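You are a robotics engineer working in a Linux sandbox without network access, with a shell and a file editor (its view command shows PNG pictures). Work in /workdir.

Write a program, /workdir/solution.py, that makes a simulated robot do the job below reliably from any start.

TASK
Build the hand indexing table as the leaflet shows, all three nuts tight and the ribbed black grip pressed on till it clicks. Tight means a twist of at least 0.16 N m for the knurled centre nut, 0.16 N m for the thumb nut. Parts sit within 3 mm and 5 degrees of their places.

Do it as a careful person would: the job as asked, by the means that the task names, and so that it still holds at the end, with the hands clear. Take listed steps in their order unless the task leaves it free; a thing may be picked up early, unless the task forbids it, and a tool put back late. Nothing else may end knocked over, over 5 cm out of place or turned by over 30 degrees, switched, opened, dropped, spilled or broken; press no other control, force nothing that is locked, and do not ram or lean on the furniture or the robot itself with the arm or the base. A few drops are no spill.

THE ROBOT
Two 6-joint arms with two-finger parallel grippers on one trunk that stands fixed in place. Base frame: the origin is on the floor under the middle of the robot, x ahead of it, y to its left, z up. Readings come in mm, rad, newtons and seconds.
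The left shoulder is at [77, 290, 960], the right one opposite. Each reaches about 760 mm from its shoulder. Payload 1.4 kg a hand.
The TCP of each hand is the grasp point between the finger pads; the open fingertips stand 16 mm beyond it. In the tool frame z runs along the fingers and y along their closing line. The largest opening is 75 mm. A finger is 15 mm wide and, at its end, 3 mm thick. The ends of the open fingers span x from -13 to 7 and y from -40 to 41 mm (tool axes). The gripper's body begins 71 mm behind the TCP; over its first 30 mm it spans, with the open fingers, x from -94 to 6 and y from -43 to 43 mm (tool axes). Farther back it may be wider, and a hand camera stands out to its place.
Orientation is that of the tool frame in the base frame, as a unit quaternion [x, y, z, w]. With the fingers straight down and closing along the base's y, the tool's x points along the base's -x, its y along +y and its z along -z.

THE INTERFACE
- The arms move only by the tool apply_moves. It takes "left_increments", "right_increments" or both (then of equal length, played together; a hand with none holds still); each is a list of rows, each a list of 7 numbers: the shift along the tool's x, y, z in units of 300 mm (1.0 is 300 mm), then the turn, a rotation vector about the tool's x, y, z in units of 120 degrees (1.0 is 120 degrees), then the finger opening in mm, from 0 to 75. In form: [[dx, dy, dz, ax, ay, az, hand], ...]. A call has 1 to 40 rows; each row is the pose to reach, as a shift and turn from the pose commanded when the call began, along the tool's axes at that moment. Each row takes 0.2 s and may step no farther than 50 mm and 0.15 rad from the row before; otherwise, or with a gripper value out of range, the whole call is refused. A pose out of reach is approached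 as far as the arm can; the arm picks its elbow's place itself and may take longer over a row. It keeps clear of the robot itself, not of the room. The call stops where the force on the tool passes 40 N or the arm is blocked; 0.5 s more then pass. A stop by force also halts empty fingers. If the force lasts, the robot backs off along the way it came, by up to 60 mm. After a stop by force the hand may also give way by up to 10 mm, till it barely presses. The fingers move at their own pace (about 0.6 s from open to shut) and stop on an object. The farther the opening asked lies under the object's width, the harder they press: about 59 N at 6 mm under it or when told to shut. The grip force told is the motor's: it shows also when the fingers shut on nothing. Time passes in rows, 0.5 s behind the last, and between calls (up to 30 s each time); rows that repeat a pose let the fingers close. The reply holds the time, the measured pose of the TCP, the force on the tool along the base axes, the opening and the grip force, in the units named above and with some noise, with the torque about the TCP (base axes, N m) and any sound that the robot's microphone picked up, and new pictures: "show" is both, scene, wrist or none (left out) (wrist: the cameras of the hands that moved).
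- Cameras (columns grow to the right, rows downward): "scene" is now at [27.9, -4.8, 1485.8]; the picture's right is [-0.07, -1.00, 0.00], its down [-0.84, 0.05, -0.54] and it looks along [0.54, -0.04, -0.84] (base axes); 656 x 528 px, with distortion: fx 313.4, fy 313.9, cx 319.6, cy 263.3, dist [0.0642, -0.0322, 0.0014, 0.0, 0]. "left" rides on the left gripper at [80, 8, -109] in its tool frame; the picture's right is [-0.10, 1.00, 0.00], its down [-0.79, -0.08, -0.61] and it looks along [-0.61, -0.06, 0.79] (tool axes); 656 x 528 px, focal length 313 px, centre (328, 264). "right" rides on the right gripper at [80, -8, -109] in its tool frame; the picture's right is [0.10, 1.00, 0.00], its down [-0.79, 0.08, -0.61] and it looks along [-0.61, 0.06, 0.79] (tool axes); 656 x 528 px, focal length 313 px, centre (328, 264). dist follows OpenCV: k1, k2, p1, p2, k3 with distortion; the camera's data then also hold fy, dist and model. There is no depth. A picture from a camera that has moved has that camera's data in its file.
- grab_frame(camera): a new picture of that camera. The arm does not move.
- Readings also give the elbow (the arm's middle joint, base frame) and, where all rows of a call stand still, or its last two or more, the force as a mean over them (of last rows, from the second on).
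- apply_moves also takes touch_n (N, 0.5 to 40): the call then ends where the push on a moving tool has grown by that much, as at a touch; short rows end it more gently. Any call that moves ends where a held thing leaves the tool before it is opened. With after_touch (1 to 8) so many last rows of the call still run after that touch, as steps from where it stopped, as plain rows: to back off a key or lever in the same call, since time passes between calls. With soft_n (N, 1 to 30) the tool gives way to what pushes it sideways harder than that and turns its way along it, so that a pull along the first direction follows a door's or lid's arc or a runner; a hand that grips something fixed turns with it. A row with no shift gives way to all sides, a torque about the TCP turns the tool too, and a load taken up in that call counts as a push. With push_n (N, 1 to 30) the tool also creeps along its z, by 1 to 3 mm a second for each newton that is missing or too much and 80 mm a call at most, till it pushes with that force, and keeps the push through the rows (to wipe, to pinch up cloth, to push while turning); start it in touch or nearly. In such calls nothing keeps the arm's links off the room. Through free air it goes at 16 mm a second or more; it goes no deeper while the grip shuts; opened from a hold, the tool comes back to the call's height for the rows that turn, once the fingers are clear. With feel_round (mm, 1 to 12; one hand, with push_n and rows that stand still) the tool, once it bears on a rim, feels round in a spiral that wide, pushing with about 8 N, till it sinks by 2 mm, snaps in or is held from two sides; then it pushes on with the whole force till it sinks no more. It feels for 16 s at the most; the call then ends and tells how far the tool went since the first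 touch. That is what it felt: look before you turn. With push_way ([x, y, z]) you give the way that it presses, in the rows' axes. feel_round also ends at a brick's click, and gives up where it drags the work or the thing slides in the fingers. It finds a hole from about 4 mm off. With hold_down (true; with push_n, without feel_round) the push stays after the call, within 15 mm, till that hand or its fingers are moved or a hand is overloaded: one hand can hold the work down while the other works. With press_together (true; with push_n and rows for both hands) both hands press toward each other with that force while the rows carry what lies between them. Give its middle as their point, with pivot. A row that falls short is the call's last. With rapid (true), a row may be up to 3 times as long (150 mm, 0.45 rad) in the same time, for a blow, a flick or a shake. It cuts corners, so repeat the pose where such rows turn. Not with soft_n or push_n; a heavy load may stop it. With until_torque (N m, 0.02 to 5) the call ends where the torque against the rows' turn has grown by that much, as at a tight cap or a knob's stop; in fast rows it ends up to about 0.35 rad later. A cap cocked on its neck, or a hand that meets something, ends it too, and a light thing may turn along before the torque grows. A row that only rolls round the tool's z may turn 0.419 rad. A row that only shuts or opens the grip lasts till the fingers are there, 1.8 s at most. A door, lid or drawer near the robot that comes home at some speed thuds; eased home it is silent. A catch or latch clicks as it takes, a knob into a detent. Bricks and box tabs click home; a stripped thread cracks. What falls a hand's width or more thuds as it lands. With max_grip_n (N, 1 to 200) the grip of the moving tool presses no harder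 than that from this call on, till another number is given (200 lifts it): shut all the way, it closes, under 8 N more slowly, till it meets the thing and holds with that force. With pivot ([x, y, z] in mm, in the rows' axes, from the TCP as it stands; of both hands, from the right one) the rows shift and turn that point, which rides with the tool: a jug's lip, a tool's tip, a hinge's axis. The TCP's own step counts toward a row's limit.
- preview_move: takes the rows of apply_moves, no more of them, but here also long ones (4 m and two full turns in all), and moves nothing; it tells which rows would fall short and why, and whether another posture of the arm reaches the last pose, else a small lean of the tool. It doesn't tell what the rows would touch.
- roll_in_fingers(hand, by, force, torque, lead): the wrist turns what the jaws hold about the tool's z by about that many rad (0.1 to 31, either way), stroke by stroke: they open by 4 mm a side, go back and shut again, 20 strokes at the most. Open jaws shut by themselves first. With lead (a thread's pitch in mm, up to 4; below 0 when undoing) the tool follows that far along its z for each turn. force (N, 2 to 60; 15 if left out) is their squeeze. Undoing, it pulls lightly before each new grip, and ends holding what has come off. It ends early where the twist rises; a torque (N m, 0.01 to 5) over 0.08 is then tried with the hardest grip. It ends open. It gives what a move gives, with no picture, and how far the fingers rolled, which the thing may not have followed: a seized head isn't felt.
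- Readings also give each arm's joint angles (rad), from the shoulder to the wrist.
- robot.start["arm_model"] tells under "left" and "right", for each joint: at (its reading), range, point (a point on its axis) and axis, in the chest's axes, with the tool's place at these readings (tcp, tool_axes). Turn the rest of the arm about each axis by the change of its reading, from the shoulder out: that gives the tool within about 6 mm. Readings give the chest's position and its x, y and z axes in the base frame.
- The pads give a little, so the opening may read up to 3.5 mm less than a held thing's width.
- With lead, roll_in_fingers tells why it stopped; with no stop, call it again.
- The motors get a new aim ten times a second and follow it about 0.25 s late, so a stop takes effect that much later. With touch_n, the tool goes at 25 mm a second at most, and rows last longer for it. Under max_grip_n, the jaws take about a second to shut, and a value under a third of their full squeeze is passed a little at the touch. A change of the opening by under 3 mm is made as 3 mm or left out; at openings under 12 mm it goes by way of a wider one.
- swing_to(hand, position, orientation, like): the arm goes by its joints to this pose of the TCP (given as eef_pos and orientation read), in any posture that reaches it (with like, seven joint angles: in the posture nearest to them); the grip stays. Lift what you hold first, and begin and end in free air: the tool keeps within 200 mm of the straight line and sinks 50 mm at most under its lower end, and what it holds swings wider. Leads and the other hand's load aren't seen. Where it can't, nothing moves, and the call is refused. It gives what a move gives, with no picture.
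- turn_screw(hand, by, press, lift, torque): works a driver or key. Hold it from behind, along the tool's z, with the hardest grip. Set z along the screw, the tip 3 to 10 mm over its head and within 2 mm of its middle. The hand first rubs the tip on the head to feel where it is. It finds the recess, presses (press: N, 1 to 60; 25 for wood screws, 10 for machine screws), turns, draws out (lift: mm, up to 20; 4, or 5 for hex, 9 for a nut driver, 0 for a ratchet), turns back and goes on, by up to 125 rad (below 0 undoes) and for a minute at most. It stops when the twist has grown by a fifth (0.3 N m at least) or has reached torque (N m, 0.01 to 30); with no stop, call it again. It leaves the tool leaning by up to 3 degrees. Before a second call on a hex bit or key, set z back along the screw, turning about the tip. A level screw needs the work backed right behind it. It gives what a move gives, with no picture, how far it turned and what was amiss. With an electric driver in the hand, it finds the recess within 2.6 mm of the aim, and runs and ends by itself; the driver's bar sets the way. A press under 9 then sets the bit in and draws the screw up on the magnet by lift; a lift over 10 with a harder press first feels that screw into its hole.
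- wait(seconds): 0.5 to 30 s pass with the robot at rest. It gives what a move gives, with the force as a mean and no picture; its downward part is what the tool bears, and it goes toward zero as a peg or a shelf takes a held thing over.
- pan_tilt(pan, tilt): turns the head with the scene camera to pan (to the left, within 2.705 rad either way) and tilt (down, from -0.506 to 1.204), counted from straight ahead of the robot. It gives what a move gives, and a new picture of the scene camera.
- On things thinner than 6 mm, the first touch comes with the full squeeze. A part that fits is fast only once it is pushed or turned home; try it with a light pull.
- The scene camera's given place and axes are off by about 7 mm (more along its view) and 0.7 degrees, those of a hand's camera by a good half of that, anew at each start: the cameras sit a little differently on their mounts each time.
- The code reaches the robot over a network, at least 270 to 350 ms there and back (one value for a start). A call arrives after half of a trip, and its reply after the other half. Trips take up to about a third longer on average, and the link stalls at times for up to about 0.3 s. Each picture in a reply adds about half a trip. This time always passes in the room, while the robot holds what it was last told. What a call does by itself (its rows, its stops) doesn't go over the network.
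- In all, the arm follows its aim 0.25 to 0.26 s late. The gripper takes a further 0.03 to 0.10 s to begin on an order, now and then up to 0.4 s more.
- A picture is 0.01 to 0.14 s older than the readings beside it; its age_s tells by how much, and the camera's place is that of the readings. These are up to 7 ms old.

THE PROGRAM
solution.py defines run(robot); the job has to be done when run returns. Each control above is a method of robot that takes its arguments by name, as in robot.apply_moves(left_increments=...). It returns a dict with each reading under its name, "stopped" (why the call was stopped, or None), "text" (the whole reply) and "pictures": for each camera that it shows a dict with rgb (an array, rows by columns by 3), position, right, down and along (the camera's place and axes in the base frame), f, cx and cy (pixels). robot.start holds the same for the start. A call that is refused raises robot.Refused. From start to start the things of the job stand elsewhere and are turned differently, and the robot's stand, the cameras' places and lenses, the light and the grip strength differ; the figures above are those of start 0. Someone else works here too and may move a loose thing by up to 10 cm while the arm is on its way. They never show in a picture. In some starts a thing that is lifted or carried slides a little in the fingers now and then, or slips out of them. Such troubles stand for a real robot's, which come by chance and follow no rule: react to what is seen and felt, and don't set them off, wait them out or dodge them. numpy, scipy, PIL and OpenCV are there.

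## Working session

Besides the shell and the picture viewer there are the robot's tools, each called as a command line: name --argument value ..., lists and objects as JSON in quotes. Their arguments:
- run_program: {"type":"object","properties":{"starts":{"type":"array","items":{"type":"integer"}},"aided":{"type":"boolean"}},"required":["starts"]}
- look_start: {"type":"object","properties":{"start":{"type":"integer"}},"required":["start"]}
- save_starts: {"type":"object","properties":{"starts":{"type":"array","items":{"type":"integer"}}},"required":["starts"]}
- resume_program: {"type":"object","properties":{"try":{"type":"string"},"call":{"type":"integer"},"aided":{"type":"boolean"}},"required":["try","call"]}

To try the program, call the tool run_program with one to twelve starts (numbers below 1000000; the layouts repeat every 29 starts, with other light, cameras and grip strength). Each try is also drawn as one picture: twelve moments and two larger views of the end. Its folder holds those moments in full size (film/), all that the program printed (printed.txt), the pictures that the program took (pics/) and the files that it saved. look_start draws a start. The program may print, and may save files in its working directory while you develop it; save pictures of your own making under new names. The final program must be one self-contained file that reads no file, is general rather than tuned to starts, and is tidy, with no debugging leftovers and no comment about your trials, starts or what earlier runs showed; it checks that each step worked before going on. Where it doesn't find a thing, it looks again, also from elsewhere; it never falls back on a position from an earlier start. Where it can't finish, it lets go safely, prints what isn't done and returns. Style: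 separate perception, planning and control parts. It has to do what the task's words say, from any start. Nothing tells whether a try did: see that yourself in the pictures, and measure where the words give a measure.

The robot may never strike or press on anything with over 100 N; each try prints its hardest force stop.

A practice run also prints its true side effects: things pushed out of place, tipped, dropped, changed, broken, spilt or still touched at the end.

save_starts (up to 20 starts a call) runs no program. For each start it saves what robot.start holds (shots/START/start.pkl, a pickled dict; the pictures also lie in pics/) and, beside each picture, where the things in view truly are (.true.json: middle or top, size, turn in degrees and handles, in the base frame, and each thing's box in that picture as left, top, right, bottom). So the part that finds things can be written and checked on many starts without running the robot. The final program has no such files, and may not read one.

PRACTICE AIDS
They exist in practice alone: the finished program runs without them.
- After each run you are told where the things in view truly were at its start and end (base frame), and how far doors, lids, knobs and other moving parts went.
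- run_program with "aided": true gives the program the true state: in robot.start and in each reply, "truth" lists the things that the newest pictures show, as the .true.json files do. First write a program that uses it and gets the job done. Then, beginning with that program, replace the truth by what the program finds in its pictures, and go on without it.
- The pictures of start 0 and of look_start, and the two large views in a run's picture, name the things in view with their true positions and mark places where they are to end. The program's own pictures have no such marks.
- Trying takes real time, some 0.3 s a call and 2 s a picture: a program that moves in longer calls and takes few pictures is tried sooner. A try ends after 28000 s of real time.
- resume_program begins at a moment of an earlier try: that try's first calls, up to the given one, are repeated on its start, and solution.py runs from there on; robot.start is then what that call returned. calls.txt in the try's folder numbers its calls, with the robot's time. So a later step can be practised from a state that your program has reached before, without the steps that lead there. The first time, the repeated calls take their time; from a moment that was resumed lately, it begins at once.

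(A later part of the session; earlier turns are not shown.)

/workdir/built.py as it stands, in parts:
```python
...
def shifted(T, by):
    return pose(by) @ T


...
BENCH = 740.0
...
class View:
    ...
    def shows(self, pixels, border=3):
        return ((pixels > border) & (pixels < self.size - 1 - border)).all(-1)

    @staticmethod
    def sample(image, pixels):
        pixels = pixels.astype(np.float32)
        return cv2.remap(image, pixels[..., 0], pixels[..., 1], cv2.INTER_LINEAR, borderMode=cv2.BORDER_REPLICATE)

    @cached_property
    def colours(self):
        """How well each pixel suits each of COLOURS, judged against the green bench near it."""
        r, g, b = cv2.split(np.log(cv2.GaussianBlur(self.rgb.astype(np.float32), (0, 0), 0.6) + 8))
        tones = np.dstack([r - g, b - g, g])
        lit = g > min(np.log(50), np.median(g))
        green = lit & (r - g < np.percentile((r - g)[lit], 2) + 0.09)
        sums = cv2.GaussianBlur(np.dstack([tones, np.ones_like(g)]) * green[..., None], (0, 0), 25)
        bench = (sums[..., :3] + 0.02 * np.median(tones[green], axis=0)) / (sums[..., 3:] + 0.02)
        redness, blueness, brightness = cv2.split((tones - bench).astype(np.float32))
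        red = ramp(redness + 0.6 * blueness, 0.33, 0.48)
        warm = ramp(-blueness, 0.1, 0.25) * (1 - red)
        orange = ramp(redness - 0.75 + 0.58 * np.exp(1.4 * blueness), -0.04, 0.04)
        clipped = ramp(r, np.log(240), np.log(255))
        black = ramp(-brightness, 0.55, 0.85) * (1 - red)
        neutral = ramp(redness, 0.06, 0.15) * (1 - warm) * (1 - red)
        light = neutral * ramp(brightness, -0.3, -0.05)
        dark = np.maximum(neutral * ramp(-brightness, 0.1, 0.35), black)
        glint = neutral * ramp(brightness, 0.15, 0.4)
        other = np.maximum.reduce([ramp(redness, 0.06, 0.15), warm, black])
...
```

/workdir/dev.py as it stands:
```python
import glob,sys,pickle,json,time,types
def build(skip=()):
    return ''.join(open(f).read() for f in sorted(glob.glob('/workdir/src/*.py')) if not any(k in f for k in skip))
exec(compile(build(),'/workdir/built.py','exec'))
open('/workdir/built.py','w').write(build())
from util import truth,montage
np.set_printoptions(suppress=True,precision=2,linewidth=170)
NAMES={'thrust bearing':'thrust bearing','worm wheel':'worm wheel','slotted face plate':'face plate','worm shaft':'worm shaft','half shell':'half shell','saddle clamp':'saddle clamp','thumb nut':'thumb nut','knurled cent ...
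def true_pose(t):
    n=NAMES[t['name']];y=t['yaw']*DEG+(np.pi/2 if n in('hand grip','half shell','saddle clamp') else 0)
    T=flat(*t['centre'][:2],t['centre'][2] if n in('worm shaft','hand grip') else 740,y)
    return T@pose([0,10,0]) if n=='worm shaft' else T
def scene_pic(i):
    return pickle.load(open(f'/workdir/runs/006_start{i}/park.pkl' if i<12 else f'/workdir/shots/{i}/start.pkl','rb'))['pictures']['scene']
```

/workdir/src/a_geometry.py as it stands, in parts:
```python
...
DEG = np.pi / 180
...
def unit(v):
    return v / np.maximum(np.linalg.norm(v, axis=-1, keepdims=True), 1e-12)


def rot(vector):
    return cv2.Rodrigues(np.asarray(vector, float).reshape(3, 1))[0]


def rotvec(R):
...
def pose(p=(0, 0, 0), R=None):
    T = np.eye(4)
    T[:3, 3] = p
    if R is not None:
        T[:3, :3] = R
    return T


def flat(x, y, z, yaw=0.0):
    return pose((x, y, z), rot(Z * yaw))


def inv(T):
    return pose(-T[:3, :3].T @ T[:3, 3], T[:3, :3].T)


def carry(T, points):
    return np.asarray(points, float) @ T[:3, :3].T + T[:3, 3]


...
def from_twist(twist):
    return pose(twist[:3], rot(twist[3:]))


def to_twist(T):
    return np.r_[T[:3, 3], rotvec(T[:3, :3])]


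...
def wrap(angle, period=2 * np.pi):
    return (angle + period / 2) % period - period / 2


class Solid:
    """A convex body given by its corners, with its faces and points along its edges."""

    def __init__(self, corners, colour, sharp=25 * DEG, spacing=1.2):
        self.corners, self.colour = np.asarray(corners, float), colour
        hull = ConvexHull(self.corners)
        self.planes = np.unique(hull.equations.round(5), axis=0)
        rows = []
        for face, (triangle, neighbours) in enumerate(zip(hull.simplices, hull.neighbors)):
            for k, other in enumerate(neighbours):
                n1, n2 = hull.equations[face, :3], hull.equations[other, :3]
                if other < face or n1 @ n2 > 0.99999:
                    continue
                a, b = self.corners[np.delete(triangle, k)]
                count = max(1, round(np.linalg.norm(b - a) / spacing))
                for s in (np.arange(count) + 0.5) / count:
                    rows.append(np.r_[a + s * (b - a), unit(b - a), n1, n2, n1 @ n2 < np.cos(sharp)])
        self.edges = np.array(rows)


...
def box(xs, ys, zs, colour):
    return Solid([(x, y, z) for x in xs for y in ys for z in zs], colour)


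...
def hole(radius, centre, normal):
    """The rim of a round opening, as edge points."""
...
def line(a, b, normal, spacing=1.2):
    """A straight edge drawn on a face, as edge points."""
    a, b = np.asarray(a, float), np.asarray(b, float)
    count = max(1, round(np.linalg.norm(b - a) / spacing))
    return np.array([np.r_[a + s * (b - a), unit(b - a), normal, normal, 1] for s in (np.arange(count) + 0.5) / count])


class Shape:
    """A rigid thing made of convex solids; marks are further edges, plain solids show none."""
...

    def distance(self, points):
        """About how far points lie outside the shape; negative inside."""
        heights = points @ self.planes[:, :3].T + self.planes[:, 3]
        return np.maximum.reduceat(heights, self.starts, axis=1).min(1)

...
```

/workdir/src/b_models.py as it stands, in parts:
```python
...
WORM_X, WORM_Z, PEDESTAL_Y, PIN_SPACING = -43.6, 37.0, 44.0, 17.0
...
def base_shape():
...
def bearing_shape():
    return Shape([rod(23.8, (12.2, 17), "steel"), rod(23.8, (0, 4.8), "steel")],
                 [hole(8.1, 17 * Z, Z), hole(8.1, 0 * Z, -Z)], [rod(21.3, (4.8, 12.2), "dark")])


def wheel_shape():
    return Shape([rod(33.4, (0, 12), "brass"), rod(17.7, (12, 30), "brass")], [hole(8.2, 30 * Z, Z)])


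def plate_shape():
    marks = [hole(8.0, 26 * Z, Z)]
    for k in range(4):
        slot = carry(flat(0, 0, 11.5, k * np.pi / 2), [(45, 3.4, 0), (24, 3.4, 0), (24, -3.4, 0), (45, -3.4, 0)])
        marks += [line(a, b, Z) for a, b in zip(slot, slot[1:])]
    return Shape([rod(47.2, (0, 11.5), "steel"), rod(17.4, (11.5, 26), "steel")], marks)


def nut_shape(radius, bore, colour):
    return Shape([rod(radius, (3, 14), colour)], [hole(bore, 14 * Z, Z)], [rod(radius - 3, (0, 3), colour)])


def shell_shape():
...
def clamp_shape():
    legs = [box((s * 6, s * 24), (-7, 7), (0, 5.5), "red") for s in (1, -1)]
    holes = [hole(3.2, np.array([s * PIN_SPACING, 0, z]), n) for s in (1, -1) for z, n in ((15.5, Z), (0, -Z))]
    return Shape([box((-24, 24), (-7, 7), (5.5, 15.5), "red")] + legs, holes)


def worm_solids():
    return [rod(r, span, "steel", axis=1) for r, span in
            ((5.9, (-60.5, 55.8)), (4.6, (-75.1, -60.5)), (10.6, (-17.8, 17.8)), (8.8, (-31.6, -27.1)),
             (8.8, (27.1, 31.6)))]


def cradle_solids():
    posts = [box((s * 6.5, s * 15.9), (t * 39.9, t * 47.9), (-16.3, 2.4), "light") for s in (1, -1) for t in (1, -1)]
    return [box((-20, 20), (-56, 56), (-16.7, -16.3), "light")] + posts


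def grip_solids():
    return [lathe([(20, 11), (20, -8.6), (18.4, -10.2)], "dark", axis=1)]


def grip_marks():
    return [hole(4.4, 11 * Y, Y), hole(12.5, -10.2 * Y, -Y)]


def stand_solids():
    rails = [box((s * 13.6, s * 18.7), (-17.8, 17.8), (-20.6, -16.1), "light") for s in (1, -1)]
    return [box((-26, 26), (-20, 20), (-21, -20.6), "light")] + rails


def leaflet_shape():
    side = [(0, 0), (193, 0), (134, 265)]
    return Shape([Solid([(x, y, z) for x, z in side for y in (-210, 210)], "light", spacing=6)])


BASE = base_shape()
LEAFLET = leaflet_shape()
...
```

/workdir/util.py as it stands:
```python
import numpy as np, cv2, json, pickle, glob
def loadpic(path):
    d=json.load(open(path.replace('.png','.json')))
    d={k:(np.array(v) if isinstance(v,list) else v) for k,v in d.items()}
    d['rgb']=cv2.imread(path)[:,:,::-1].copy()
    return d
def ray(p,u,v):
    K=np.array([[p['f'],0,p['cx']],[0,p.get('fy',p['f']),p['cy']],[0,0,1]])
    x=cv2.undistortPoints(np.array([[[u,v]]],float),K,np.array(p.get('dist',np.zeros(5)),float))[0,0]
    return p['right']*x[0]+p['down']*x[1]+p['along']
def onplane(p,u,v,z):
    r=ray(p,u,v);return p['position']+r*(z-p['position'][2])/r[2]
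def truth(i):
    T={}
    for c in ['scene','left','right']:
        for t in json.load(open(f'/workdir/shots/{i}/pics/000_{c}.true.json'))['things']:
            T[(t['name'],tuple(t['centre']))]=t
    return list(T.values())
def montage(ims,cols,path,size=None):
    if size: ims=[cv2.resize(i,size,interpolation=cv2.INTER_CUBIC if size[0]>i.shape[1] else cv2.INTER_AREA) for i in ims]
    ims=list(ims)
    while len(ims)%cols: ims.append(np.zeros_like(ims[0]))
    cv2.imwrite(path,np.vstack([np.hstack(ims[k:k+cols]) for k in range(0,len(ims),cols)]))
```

View /workdir/pics/l.png

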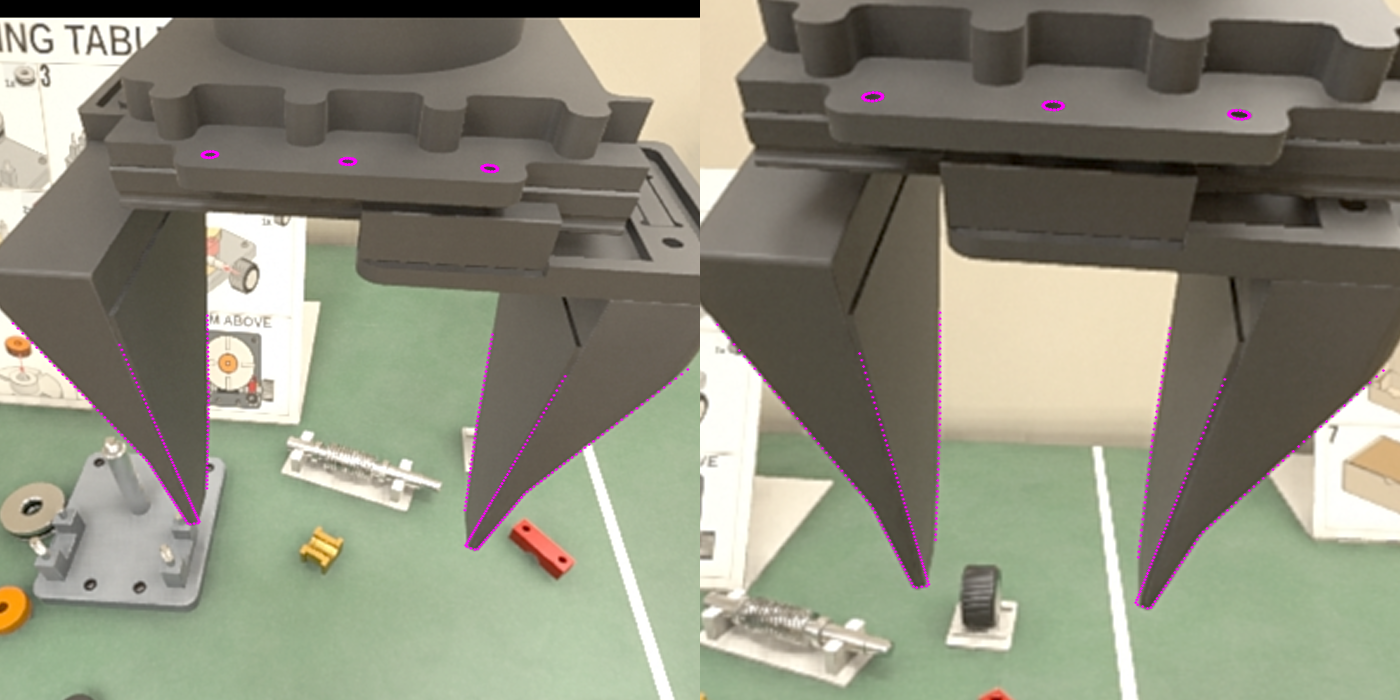

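```bash
cd /workdir; export OMP_NUM_THREADS=1 OPENBLAS_NUM_THREADS=1; python3 - <<'E'
s=open('src/a_geometry.py').read()
s=s.replace('''def rot(vector):
    return cv2.Rodrigues(np.asarray(vector, float).reshape(3, 1))[0]
''','''def rot(vector):
    vector = np.asarray(vector, float)
    return Rotation.from_rotvec(vector.reshape(-1, 3)).as_matrix().reshape(vector.shape + (3,))
''')
s=s.replace('''class Solid:
''','''def spin(axis, angle, point=(0, 0, 0)):
    """The motion that turns about an axis through a point; angle may be an array."""
    R = rot(np.multiply.outer(angle, axis))
    T = np.tile(np.eye(4), R.shape[:-2] + (1, 1))
    T[..., :3, :3], T[..., :3, 3] = R, point - R @ np.asarray(point, float)
    return T


def angle_about(axis, a, b):
    """The turn about an axis that brings direction a nearest to b; all may be arrays."""
    return np.arctan2((axis * np.cross(a, b)).sum(-1), (a * b).sum(-1) - (axis * a).sum(-1) * (axis * b).sum(-1))


def apart(A, B):
    """The distance and the angle between two poses."""
    twist = to_twist(inv(A) @ B)
    return np.linalg.norm(twist[:3]), np.linalg.norm(twist[3:])


class Solid:
''',1)
s=s.replace('''    def distance(self, points):
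''','''    @cached_property
    def probes(self):
        """Points all over the shape's edges, about 3 mm apart."""
        points = np.vstack([self.corners] + [s.edges[:, :3] for s in self.solids])
        return points[np.unique((points / 3).round(), axis=0, return_index=True)[1]]

    @cached_property
    def bounds(self):
        return self.corners.min(0), self.corners.max(0)

    def distance(self, points):
''',1)
s+='''

def gap(a, place_a, b, place_b, enough=15.0):
    """About how far two shapes are apart, up to enough; negative where they overlap."""
    result = enough
    for shape, other, T in ((a, b, inv(place_a) @ place_b), (b, a, inv(place_b) @ place_a)):
        (low, high), hull = shape.bounds, carry(T, other.corners)
        if (hull.min(0) > high + enough).any() or (hull.max(0) < low - enough).any():
            return enough
        points = carry(T, other.probes)
        points = points[((points > low - result) & (points < high + result)).all(1)]
        result = shape.distance(points).min(initial=result)
    return result
'''
open('src/a_geometry.py','w').write(s)
s=open('src/b_models.py').read()
s=s[:s.index('BASE = base_shape()')]+'''@lru_cache(maxsize=None)
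def finger_shape(opening):
    """The two fingers at a whole number of millimetres apart, in the tool's frame."""
    # z, x at the camera's side, x at the back, y inside, y outside
    sections = [(15.5, 6, -6.5, 0, 2.8), (-5, 6, -24, 0.3, 6.5), (-11, 6, -30, 0.5, 7.6), (-50, 7, -78, 2.5, 24),
                (-64, 7, -94, 3, 25.5)]
    return Shape([], plain=[
        Solid([(x, s * (y + opening / 2), c[0]) for c in pair for x in c[1:3] for y in c[3:]], "dark", spacing=3)
        for s in (1, -1) for pair in zip(sections, sections[1:])])


def wrist_shape():
    """The gripper's body, the wrist behind it, and the camera on its stalk."""
    boxes = [((-94, 9), (-46, 46), (-101, -61)), ((-84, -4), (-42, 42), (-215, -101)),
             ((-4, 80), (-14, 14), (-140, -108)), ((66, 106), (-28, 28), (-142, -100))]
    return Shape([], plain=[Solid([(x, y, z) for x in xs for y in ys for z in zs], "dark", spacing=4)
                            for xs, ys, zs in boxes])


@lru_cache(maxsize=None)
def hand_marks(opening):
    """The edges of the hand that its own camera sees."""
    lines = [([(5.44, -0.69, 15), (6.33, 2.36, 15), (5.84, 7.48, -11.3), (6.3, 23.6, -51.2)], X),
             ([(5.44, -0.69, 15), (8.86, 2.55, -50)], X),
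             ([(-5.89, -0.08, 15), (-23.57, 0.31, -5), (-39.59, 1.63, -22)], -Y)]
    marks = [hole(1.08, np.array([2.13, y, -80.0]), -Z) for y in (-19.94, 0, 19.94)] * 3
    for flip in ([1, 1, 1], [1, -1, 1]):
        for points, normal in lines:
            points = (points + Y * opening / 2) * flip
            marks += [line(a, b, normal * flip) for a, b in zip(points, points[1:])]
    return Shape([], marks, [box((-84, -4), (-42, 42), (-215, -150), "dark")])


BASE, LEAFLET, WRIST = base_shape(), leaflet_shape(), wrist_shape()
LEAFLET_FOOT = Shape([Solid([(x, y, z) for x, z in ((0, 0), (25, 0), (25, 50)) for y in (-210, 210)], "light")])
PLATFORM = Shape([], plain=[Solid([(x, y, z) for x in (-100, 165) for y in (-420, 420) for z in (700, 915)], "dark",
                                  spacing=8)])
'''
open('src/b_models.py','w').write(s)
E
cat > src/d_parts.py <<'E'


# ======================================================================================
# Models: the kinds of part, how they may lie, how they may be held and where they go
# ======================================================================================

Grasp = namedtuple("Grasp", "T width cost")  # T is the tool's pose in the part's frame
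LEANS = np.arange(-20, 51, 5)


def pinches(at, width, yaw=0, leans=LEANS, cost=0.0):
    """Grasps from above with the fingers' lowest point over at; with yaw 0 they close along y."""
    grasps = []
    for lean in leans:
        R = rot(-Y * lean * DEG) @ np.diag([-1.0, 1, -1])
        tip = np.array([2, 0, 6.2 * np.sign(lean)]) * np.sin(lean * DEG)
        T = flat(*at, yaw * DEG) @ pose(tip - 15.5 * R[:, 2], R)
        grasps.append(Grasp(T, width, cost + (lean / 25) ** 2))
    return grasps


def turns(axis, degrees):
    return spin(axis, np.arange(0, 360, degrees) * DEG)


@dataclass(eq=False)
class Kind:
    name: str
    shape: Shape
    seats: list  # places in the table's frame
    grasps: list
    same: np.ndarray  # the turns after which it can be held in the same way
    alike: np.ndarray = None  # the turns after which it may be fitted just as well
    entry: float = 0.0  # how far from its seat it first meets the table
    way: np.ndarray = field(default_factory=lambda: -Z)  # the direction in which it goes on
    rests: list = field(default_factory=lambda: [np.eye(4)])  # how it may lie on the bench, the usual way first
    yaws: tuple = (0, 0)  # the range of headings that look different
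    holder: tuple = None  # the holder's shape, both shapes together, and the part's height in it

    def __post_init__(self):
        self.alike = self.same if self.alike is None else self.alike


def both_sides(x, z):
    return [pose((x, s * PEDESTAL_Y, z)) for s in (1, -1)]


BEARING = Kind("thrust bearing", bearing_shape(), [pose(14 * Z)], pinches((0, 0, 4), 47), turns(Z, 10), entry=79)
WHEEL = Kind("worm wheel", wheel_shape(), [pose(31 * Z)], pinches((0, 0, 15.5), 35), turns(Z, 10), entry=62)
SHELL = Kind("half shell", shell_shape(), both_sides(WORM_X, 23.3), pinches((0, 0, 3), 22.5), turns(Z, 180),
             entry=13.3, yaws=(0, np.pi))
WORM = Kind("worm shaft", Shape(worm_solids()), [pose((WORM_X, 0, WORM_Z))],
            [g for y in (0, -8, 8) for yaw in (90, -90)
             for g in pinches((0, y, -4.5), 20.5, yaw, np.arange(-20, 41, 10), abs(y) / 16)],
            turns(Y, 7.5), entry=8, rests=[pose(10.3 * Z)], yaws=(-np.pi, np.pi),
            holder=(Shape(cradle_solids()), Shape(worm_solids() + cradle_solids()), 20))
CLAMP = Kind("saddle clamp", clamp_shape(), both_sides(WORM_X, 36.6),
             pinches((0, 0, 3), 48, 90) + pinches((-15, 0, 4), 14, cost=1) + pinches((15, 0, 4), 14, cost=1),
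             turns(Z, 180), entry=21.5, yaws=(0, np.pi))
THUMB_NUT = Kind("thumb nut", nut_shape(12.3, 3.45, "dark"), both_sides(WORM_X - PIN_SPACING, 52.3),
                 pinches((0, 0, 3.5), 24), turns(Z, 10), entry=5.8)
GRIP = Kind("hand grip", Shape(grip_solids(), grip_marks()), [pose((WORM_X, -72, WORM_Z))],
            [g for yaw in (90, -90) for g in pinches((0, -1, -8), 40, yaw, np.arange(-20, 41, 10))],
            turns(Y, 7.5), entry=14, way=Y, rests=[pose(20 * Z)], yaws=(-np.pi, np.pi),
            holder=(Shape(stand_solids()), Shape(grip_solids() + stand_solids(), grip_marks()), 24))
PLATE = Kind("face plate", plate_shape(), [pose(61 * Z)], pinches((0, 0, 14), 34.5), turns(Z, 10), turns(Z, 90),
             entry=32, yaws=(0, np.pi / 2))
CENTRE_NUT = Kind("centre nut", nut_shape(15.8, 4.45, "orange"), [pose(87 * Z)], pinches((0, 0, 3.5), 31),
                  turns(Z, 10), entry=6)
STEPS = [BEARING, WHEEL, SHELL, WORM, CLAMP, THUMB_NUT, GRIP, PLATE, CENTRE_NUT]
E
cat > src/e_arm_model.py <<'E'


# ======================================================================================
# Perception II: where a hand truly is, given its joints. Pictures of known things
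# correct the joints' readings, their sag, the shoulder's place and the camera's mount.
# ======================================================================================

class Chain:
    """An arm's kinematics: a turning foot, three parallel joints and a two-joint wrist."""

    def __init__(self, model, chest):
        active = np.any(model["axis"], axis=1)
        self.at, self.limits = np.array(model["at"])[active], np.array(model["range"])[active]
        self.points = carry(chest, np.array(model["point"])[active])
        self.axes = unit(np.array(model["axis"])[active] @ chest[:3, :3].T)
        self.tool = chest @ pose(model["tcp"], Rotation.from_matrix(np.transpose(model["tool_axes"])).as_matrix())
        self.wrist = self.points[5] + self.axes[5] * (self.axes[5] @ (self.points[4] - self.points[5]))

    def links(self, q):
        T, links = np.eye(4), []
        for k in range(6):
            T = T @ spin(self.axes[k], q[..., k] - self.at[k], self.points[k])
            links.append(T)
        return links

    def forward(self, q):
        return self.links(q)[-1] @ self.tool

    def inverse(self, T):
        """The joints for tool poses; NaN where the arm is too short."""
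        (foot, shoulder, elbow, pitch), (up, n, _, _, yaw, roll) = self.points[:4], self.axes
        motion = T @ inv(self.tool)
        first = angle_about(up, self.wrist - foot, (motion @ np.r_[self.wrist, 1])[..., :3] - foot)
        motion = spin(up, -first, foot) @ motion
        R, wrist = motion[..., :3, :3], (motion @ np.r_[self.wrist, 1])[..., :3]
        new_roll = R @ roll
        new_yaw = unit(np.cross(n, new_roll)) * np.sign(yaw @ np.cross(n, roll))
        total = angle_about(n, yaw, new_yaw)
        bend = rot(np.multiply.outer(total, n))
        fifth = angle_about(new_yaw, bend @ roll, new_roll)
        sixth = angle_about(new_roll, new_yaw, R @ yaw)
        reach = wrist - bend @ (self.wrist - pitch) - shoulder
        upper, fore = elbow - shoulder, pitch - elbow
        cosine = ((reach ** 2).sum(-1) - upper @ upper - fore @ fore) / (2 * np.sqrt((upper @ upper) * (fore @ fore)))
        before = angle_about(n, upper, fore)
        third = np.sign(before) * np.arccos(np.clip(cosine, -1, 1)) - before
        second = angle_about(n, upper + rot(np.multiply.outer(third, n)) @ fore, reach)
        q = self.at + np.stack([first, second, third, total - second - third, fifth, sixth], -1)
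        middle = self.limits.mean(1)
        return np.where(np.abs(cosine)[..., None] < 1, middle + wrap(q - middle), np.nan)

    def slack(self, q):
        """How far the tightest joint is from its limit; negative out of reach."""
        return np.nan_to_num(np.minimum(q - self.limits[:, 0], self.limits[:, 1] - q).min(-1), nan=-1)

    def wrist_load(self, q):
        """The torque in N m that the hand's weight puts on each of the two wrist joints."""
        links = self.links(q)
        hand = (links[5] @ self.tool @ [-44, 0, -90, 1])[..., :3]
        load = np.zeros(q.shape)
        for k, newtons in ((3, 11.0), (4, 7.0)):
            lever = hand - (links[k] @ np.r_[self.points[k], 1])[..., :3]
            load[..., k] = (np.cross(lever, -Z * newtons / 1000) * (links[k][..., :3, :3] @ self.axes[k])).sum(-1)
        return load


class Calibration:
    """A Kalman filter over one arm's errors; drift takes up what the others don't explain."""

    MOUNT, OFFSET, SAG, FOOT, DRIFT = (slice(k, k + 6) for k in range(0, 30, 6))

    def __init__(self, chain, mount):
        self.chain, self.nominal_mount = chain, mount
        self.x, self.sigma = np.zeros(30), np.zeros(30)
        self.x[self.SAG] = np.array([0, 0, 0, 0.4, 0.9, 0]) * DEG
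        self.sigma[self.MOUNT] = np.r_[3, 3, 4, np.full(3, 0.3 * DEG)]
        self.sigma[self.OFFSET] = np.array([1.5, 1, 1, 3, 3, 3]) * DEG
        self.sigma[self.SAG] = np.array([0, 0, 0, 0.25, 0.5, 0]) * DEG
        self.sigma[self.FOOT] = np.r_[20, 20, 6, np.array([1, 1, 2]) * DEG]
        self.sigma[self.DRIFT] = np.r_[0.9, 0.9, 0.6, np.full(3, 0.12 * DEG)]
        self.P, self.last = np.diag(self.sigma ** 2), chain.at

    def frame(self, x):
        foot = self.chain.points[0]
        return pose(foot + x[self.DRIFT][:3]) @ from_twist(x[self.FOOT]) @ pose(-foot)

    def joint_errors(self, q, x):
        return x[self.OFFSET] + x[self.SAG] * self.chain.wrist_load(q)

    def tool(self, q, x=None):
        """The tool's true pose in the room at these joint readings."""
        x = self.x if x is None else x
        return self.frame(x) @ self.chain.forward(q + self.joint_errors(q, x)) @ pose(R=rot(x[self.DRIFT][3:]))

    def joints(self, T):
        """The joint readings at which the tool truly has these poses."""
        q = self.chain.inverse(inv(self.frame(self.x)) @ T @ pose(R=rot(-self.x[self.DRIFT][3:])))
        return q - self.joint_errors(np.nan_to_num(q) - self.x[self.OFFSET], self.x)

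    def mount(self, x=None):
        return self.nominal_mount @ from_twist((self.x if x is None else x)[self.MOUNT])

    def camera(self, q, x=None):
        return self.tool(q, x) @ self.mount(x)

    def moved_to(self, q):
        keep = np.ones(30)
        keep[self.DRIFT] = 0.8 * np.exp(-np.abs(q - self.last).max() / (30 * DEG))
        self.x *= keep
        self.P = self.P * np.outer(keep, keep) + np.diag((1 - keep ** 2) * self.sigma ** 2)
        self.last = q

    def expect(self, seen, noise):
        """The pose seen(x) that a body should have before the camera, its covariance and gradient."""
        T, H = seen(self.x), np.zeros((6, 30))
        for k in np.flatnonzero(self.sigma):
            step = 1e-3 * self.sigma[k]
            H[:, k] = to_twist(inv(T) @ seen(self.x + step * np.eye(30)[k])) / step
        return T, H @ self.P @ H.T + noise, H

    def learn(self, expected, fit):
        T, cov, H = expected
        gain, surprise = self.P @ H.T @ np.linalg.inv(cov), to_twist(inv(T) @ fit.T)
        self.x = self.x + gain @ surprise
        if np.linalg.norm(surprise[:3]) < 12:  # a larger step is too far from linear to gain certainty from
            self.P = self.P - gain @ (cov - fit.cov) @ gain.T
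E
sed -i 's/^SHAPES.*//' src/b_models.py
cat > t5.py <<'E'
from dev import *
d=pickle.load(open('shots/17/start.pkl','rb'))
for s in('left','right'):
    c=Chain(d['arm_model'][s],pose(d['chest position']))
    q=np.random.default_rng(0).uniform([-1,0,.8,-.5,.9,-2],[1,1.6,2.4,1.5,2.2,2],(2000,6))
    t=time.time();T=c.forward(q);q2=c.inverse(T);print(time.time()-t)
    k=np.abs(q2-q).max(1)<.1;print(k.mean(),np.abs(q2-q)[k].max(0)/DEG,np.abs(c.forward(q2[k])-T[k])[:,:3,3].max())
    C=Calibration(c,np.eye(4));C.x[6:12]=.03;C.x[18:]=.01
    print(np.abs(C.joints(C.tool(q[k]))-q[k]).max(0)/DEG)
    t=time.time();C.expect(lambda x:C.camera(q[0],x),0);print(time.time()-t)
E
python3 t5.py
```

```text
0.004305839538574219
1.0 [0.   0.   0.   0.01 0.   0.01] 0.011488465121715308
[0.   0.   0.   0.01 0.01 0.01]
0.008234024047851562
0.004174709320068359
1.0 [0.02 0.02 0.03 0.02 0.02 0.01] 0.06959208038733777
[0.03 0.02 0.03 0.02 0.03 0.02]
0.008286237716674805
```

```bash
cd /workdir; export OMP_NUM_THREADS=1 OPENBLAS_NUM_THREADS=1; cat > src/g_planning.py <<'E'


# ======================================================================================
# Planning: grasps that work at both ends, places to set things down, and free paths
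# ======================================================================================

Stance = namedtuple("Stance", "T back opening")  # a tool pose, the free way out of it, the fingers' opening there
Transfer = namedtuple("Transfer", "cost arm grasp pick place goal")
SLACK = 0.035


class Planner:
    """Plans for one arm among given bodies."""

    def __init__(self, arm, bodies):
        self.arm, self.model = arm, arm.model
        self.bodies = list(bodies) + [(PLATFORM, self.model.frame(self.model.x))]

    def clearance(self, T, opening, load=None, also=()):
        """The least gap round the hand; load is a body in the tool's frame that rides along."""
        parts = [(finger_shape(round(opening)), T, 0), (WRIST, T, 6)]
        parts += [(load[0], T @ load[1], 0)] if load else []
        least = 15.0
        for shape, place, margin in parts:
            least = min(least, carry(place, shape.corners)[:, 2].min() - BENCH - margin)
            for other, where in self.bodies + list(also):
                if least > 0:
                    least = min(least, gap(shape, place, other, where, least + margin) - margin)
        return least

    def strain(self, T):
        """A cost for tool poses that grows near the joints' limits, infinite beyond them."""
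        q = self.model.joints(T)
        slack = self.model.chain.slack(q)
        cost = 0.04 / np.maximum(slack, 0.01) + 0.05 * q[..., 5] ** 2 + 0.3 * (q[..., 4] - np.pi / 2) ** 2
        return np.where(slack > SLACK, cost, np.inf)

    def ranked(self, tools, shifts):
        """The indices and costs of the tool poses that are in reach with each of the shifts."""
        cost = np.max([self.strain(pose(shift) @ tools) for shift in shifts], axis=0)
        return [(k, cost[k]) for k in np.argsort(cost) if np.isfinite(cost[k])]

    def stance(self, T, openings, margin, body):
        """How the hand gets in and out at a pose round a body, or None where it has no room."""
        for opening in openings:
            if self.clearance(T, opening) < margin or self.clearance(T, opening, also=[body]) < 0.5:
                continue
            for back in (-T[:3, 2], unit(Z - T[:3, 2]), Z):
                way = [shifted(T, back * d) for d in (8, 18, 32, 50, 70)]
                if np.isfinite(self.strain(way[-1])) and all(
                        self.clearance(P, opening, also=[body]) > min(margin, 1.5) for P in way):
                    return Stance(T, back, opening)
        return None

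    def pick_stance(self, kind, place, grasp, T):
        openings = [min(75, grasp.width + extra) for extra in (20, 11)]
        stance = self.stance(T, openings, 2.0, (kind.shape, place))
        if stance and all(self.clearance(shifted(T, Z * d), grasp.width) > 2 for d in (12, 25)):
            return stance
        return None

    def place_stance(self, kind, goal, grasp, T, travel):
        stance = self.stance(T, [grasp.width + 8, grasp.width + 5.5], 1.0, (kind.shape, goal))
        if stance and all(self.clearance(shifted(T, travel * s), grasp.width) > 1 for s in (0.3, 0.65, 1)):
            return stance
        return None

    def transfer(self, kind, place, goals, travel, limit=np.inf):
        """The cheapest way to take a part at place to one of the goals, entering along -travel."""
        options = []
        for g, grasp in enumerate(kind.grasps):
            picks = dict(self.ranked(place @ kind.same @ grasp.T, [0 * Z, 25 * Z]))
            for k, pick_cost in picks.items():
                for n, cost in self.ranked(goals @ kind.same[k] @ grasp.T, [0 * Z, travel]):
                    options.append((grasp.cost + pick_cost + cost, g, k, n))
        picks, places = {}, {}
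        for cost, g, k, n in sorted(options):
            if cost >= limit:
                break
            grasp = kind.grasps[g]
            tool = goals[n] @ kind.same[k] @ grasp.T
            key = (g, tool.round(1).tobytes())
            if picks.get((g, k), True) and key not in places:
                places[key] = self.place_stance(kind, goals[n], grasp, tool, travel)
            if places.get(key) and (g, k) not in picks:
                picks[g, k] = self.pick_stance(kind, place, grasp, place @ kind.same[k] @ grasp.T)
            if places.get(key) and picks[g, k]:
                return Transfer(cost, self.arm, grasp, picks[g, k], places[key], goals[n])
        return None
E
cat > t6.py <<'E'
from dev import *
LAY=pickle.load(open('layouts.pkl','rb'))
KIND={k.name:k for k in STEPS}
def layout(i):
    d=pickle.load(open(f'shots/{i}/start.pkl','rb'));TR=truth(i)
    arms={s:types.SimpleNamespace(side=s,model=Calibration(Chain(d['arm_model'][s],pose(d['chest position'])),np.eye(4))) for s in('left','right')}
    g=[t for t in TR if t['name']=='sample gear'];l=[t for t in TR if 'table leaflet' in t['name']]
    B=flat(g[0]['centre'][0]+96,g[0]['centre'][1]+464,740) if g else LAY[i][0]
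    L=flat(*l[0]['centre'][:2],740,(l[0]['yaw']+90)*DEG)@pose([-96.5,0,0]) if l else LAY[i][1] if i<13 else B@pose([170,0,0])
    items=[[KIND[NAMES[t['name']]],true_pose(t)] for t in TR if t['name'] in NAMES]
    extra=[(k.holder[0],T) for k,T in items if k.holder]
    return arms,B,L,items,extra
if __name__=='__main__':
  for i in map(int,sys.argv[1:]) if sys.argv[1:] else range(29):
    arms,B,L,items,extra=layout(i);t0=time.time();out=f'{i} {B[:2,3].round()} n{len(items)}'
    for kind in STEPS:
        for it,seat in zip(sorted([x for x in items if x[0] is kind],key=lambda x:-x[1][1,3]),kind.seats):
            bodies=[(BASE,B),(LEAFLET,L)]+extra+[(k.shape,T) for k,T in items if T is not it[1]]
            best=None
            for a in arms.values():
                p=Planner(a,bodies).transfer(kind,it[1],B@seat@kind.alike,-kind.way*(kind.entry+5),best.cost if best else np.inf)
                best=p or best
            lean=lambda T:int(round(np.arccos(-T[2,2])/DEG))
            out+=f' |{kind.name[-5:]} '+(f'{best.arm.side[0]}{lean(best.pick.T)}/{lean(best.place.T)}' if best else f'NONE{it[1][:2,3].round()}')
            it[1]=B@seat
    print(out,'%.0fs'%(time.time()-t0),flush=True)
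E
timeout 550 python3 t6.py 17 0 1
```

```text
17 [451.  26.] n12 |aring l20/20 |wheel l5/5 |shell r40/40 |shell r5/5 |shaft NONE[ 508. -142.] |clamp r10/10 |clamp r5/5 |b nut l0/0 |b nut r0/0 | grip r15/30 |plate l5/5 |e nut l10/10 10s
0 [551.  26.] n12 |aring l25/25 |wheel l25/25 |shell NONE[614. 158.] |shell r15/15 |shaft r23/53 |clamp r40/40 |clamp r15/15 |b nut l5/5 |b nut r10/10 | grip r8/30 |plate l25/25 |e nut l20/20 6s
1 [451. -24.] n12 |aring l20/20 |wheel r5/5 |shell l5/5 |shell r5/5 |shaft NONE[ 428. -195.] |clamp l10/10 |clamp r20/20 |b nut r10/10 |b nut r0/0 | grip r8/30 |plate l10/10 |e nut r5/5 9s
```

```bash
cd /workdir; export OMP_NUM_THREADS=1 OPENBLAS_NUM_THREADS=1; cat > t7.py <<'E'
from t6 import *
arms,B,L,items,extra=layout(17)
fit=[(BASE,B)]+[(k.shape,B@s) for k in STEPS[:3] for s in k.seats]
P=Planner(arms['right'],fit)
for g in WORM.grasps:
    if abs(g.cost-round(g.cost*2)/2)>1e-6: continue
    row=[]
    for k in range(-9,10):
        T=B@WORM.seats[0]@WORM.same[k]@g.T
        row.append('%5.1f%s'%(P.clearance(T,g.width+5.5),' ' if np.isfinite(P.strain(T)) else '*'))
    print(g.T[:3,3],g.T[1,0].round(),''.join(row))
W=[T for k,T in items if k is WORM][0];P=Planner(arms['right'],extra)
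for g in WORM.grasps[:14]:
    T=W@g.T;print(round(P.clearance(T,31),1),round(P.clearance(T,31,also=[(WORM.shape,W)]),1),P.strain(T).round(1),end=' | ')
E
python3 t7.py
```

```text
[ 0.  0. 11.] -1.0   3.4   2.2   1.6   0.0  -1.7  -3.3  -4.1  -5.7  -4.6  -5.7  -3.6  -8.4* -8.2* -8.2* -8.3* -8.1* -7.0* -6.8* -7.5*
[ 0.  0. 11.] 1.0   3.4*  2.2*  1.6*  0.0* -1.7* -3.3* -4.1* -5.7* -4.6* -5.7* -3.6* -8.4* -8.0* -8.4* -8.3* -8.1* -6.6* -7.1* -8.4*
[ 0. -8. 11.] -1.0   3.4   2.2   1.3   0.0  -1.7  -3.3  -4.1  -5.7  -4.9  -4.9  -3.6  -8.4* -8.2* -8.2* -8.3* -8.1* -7.0* -7.1* -8.4*
[ 0. -8. 11.] 1.0   0.5*  1.0*  1.3*  0.0* -1.7* -3.2* -4.1* -5.7* -3.9* -5.9* -2.2* -6.5* -6.7* -6.5* -6.4* -6.5* -6.3* -6.3* -6.7*
[ 0.  8. 11.] -1.0   0.7   1.0   1.3   0.0  -1.7  -3.2  -4.1  -5.7  -3.9  -5.9  -2.2* -6.5* -6.5* -6.6* -6.4* -6.5* -6.3* -6.3* -6.7*
[ 0.  8. 11.] 1.0   3.4*  2.2*  1.3*  0.0* -1.7* -3.3* -4.1* -5.7* -4.9* -4.9* -3.6* -8.4* -8.0* -8.4* -8.3* -8.1* -7.0* -7.1* -8.4*
8.1 4.9 inf | 11.2 4.9 0.3 | 11.8 5.0 0.1 | 10.3 4.9 0.1 | 9.6 4.9 0.1 | 8.8 4.8 0.2 | 8.8 4.8 0.2 | 8.1 4.9 0.8 | 11.2 4.9 inf | 11.8 5.0 inf | 10.3 4.9 inf | 9.6 4.9 inf | 8.8 4.8 inf | 8.8 4.8 inf | 
```

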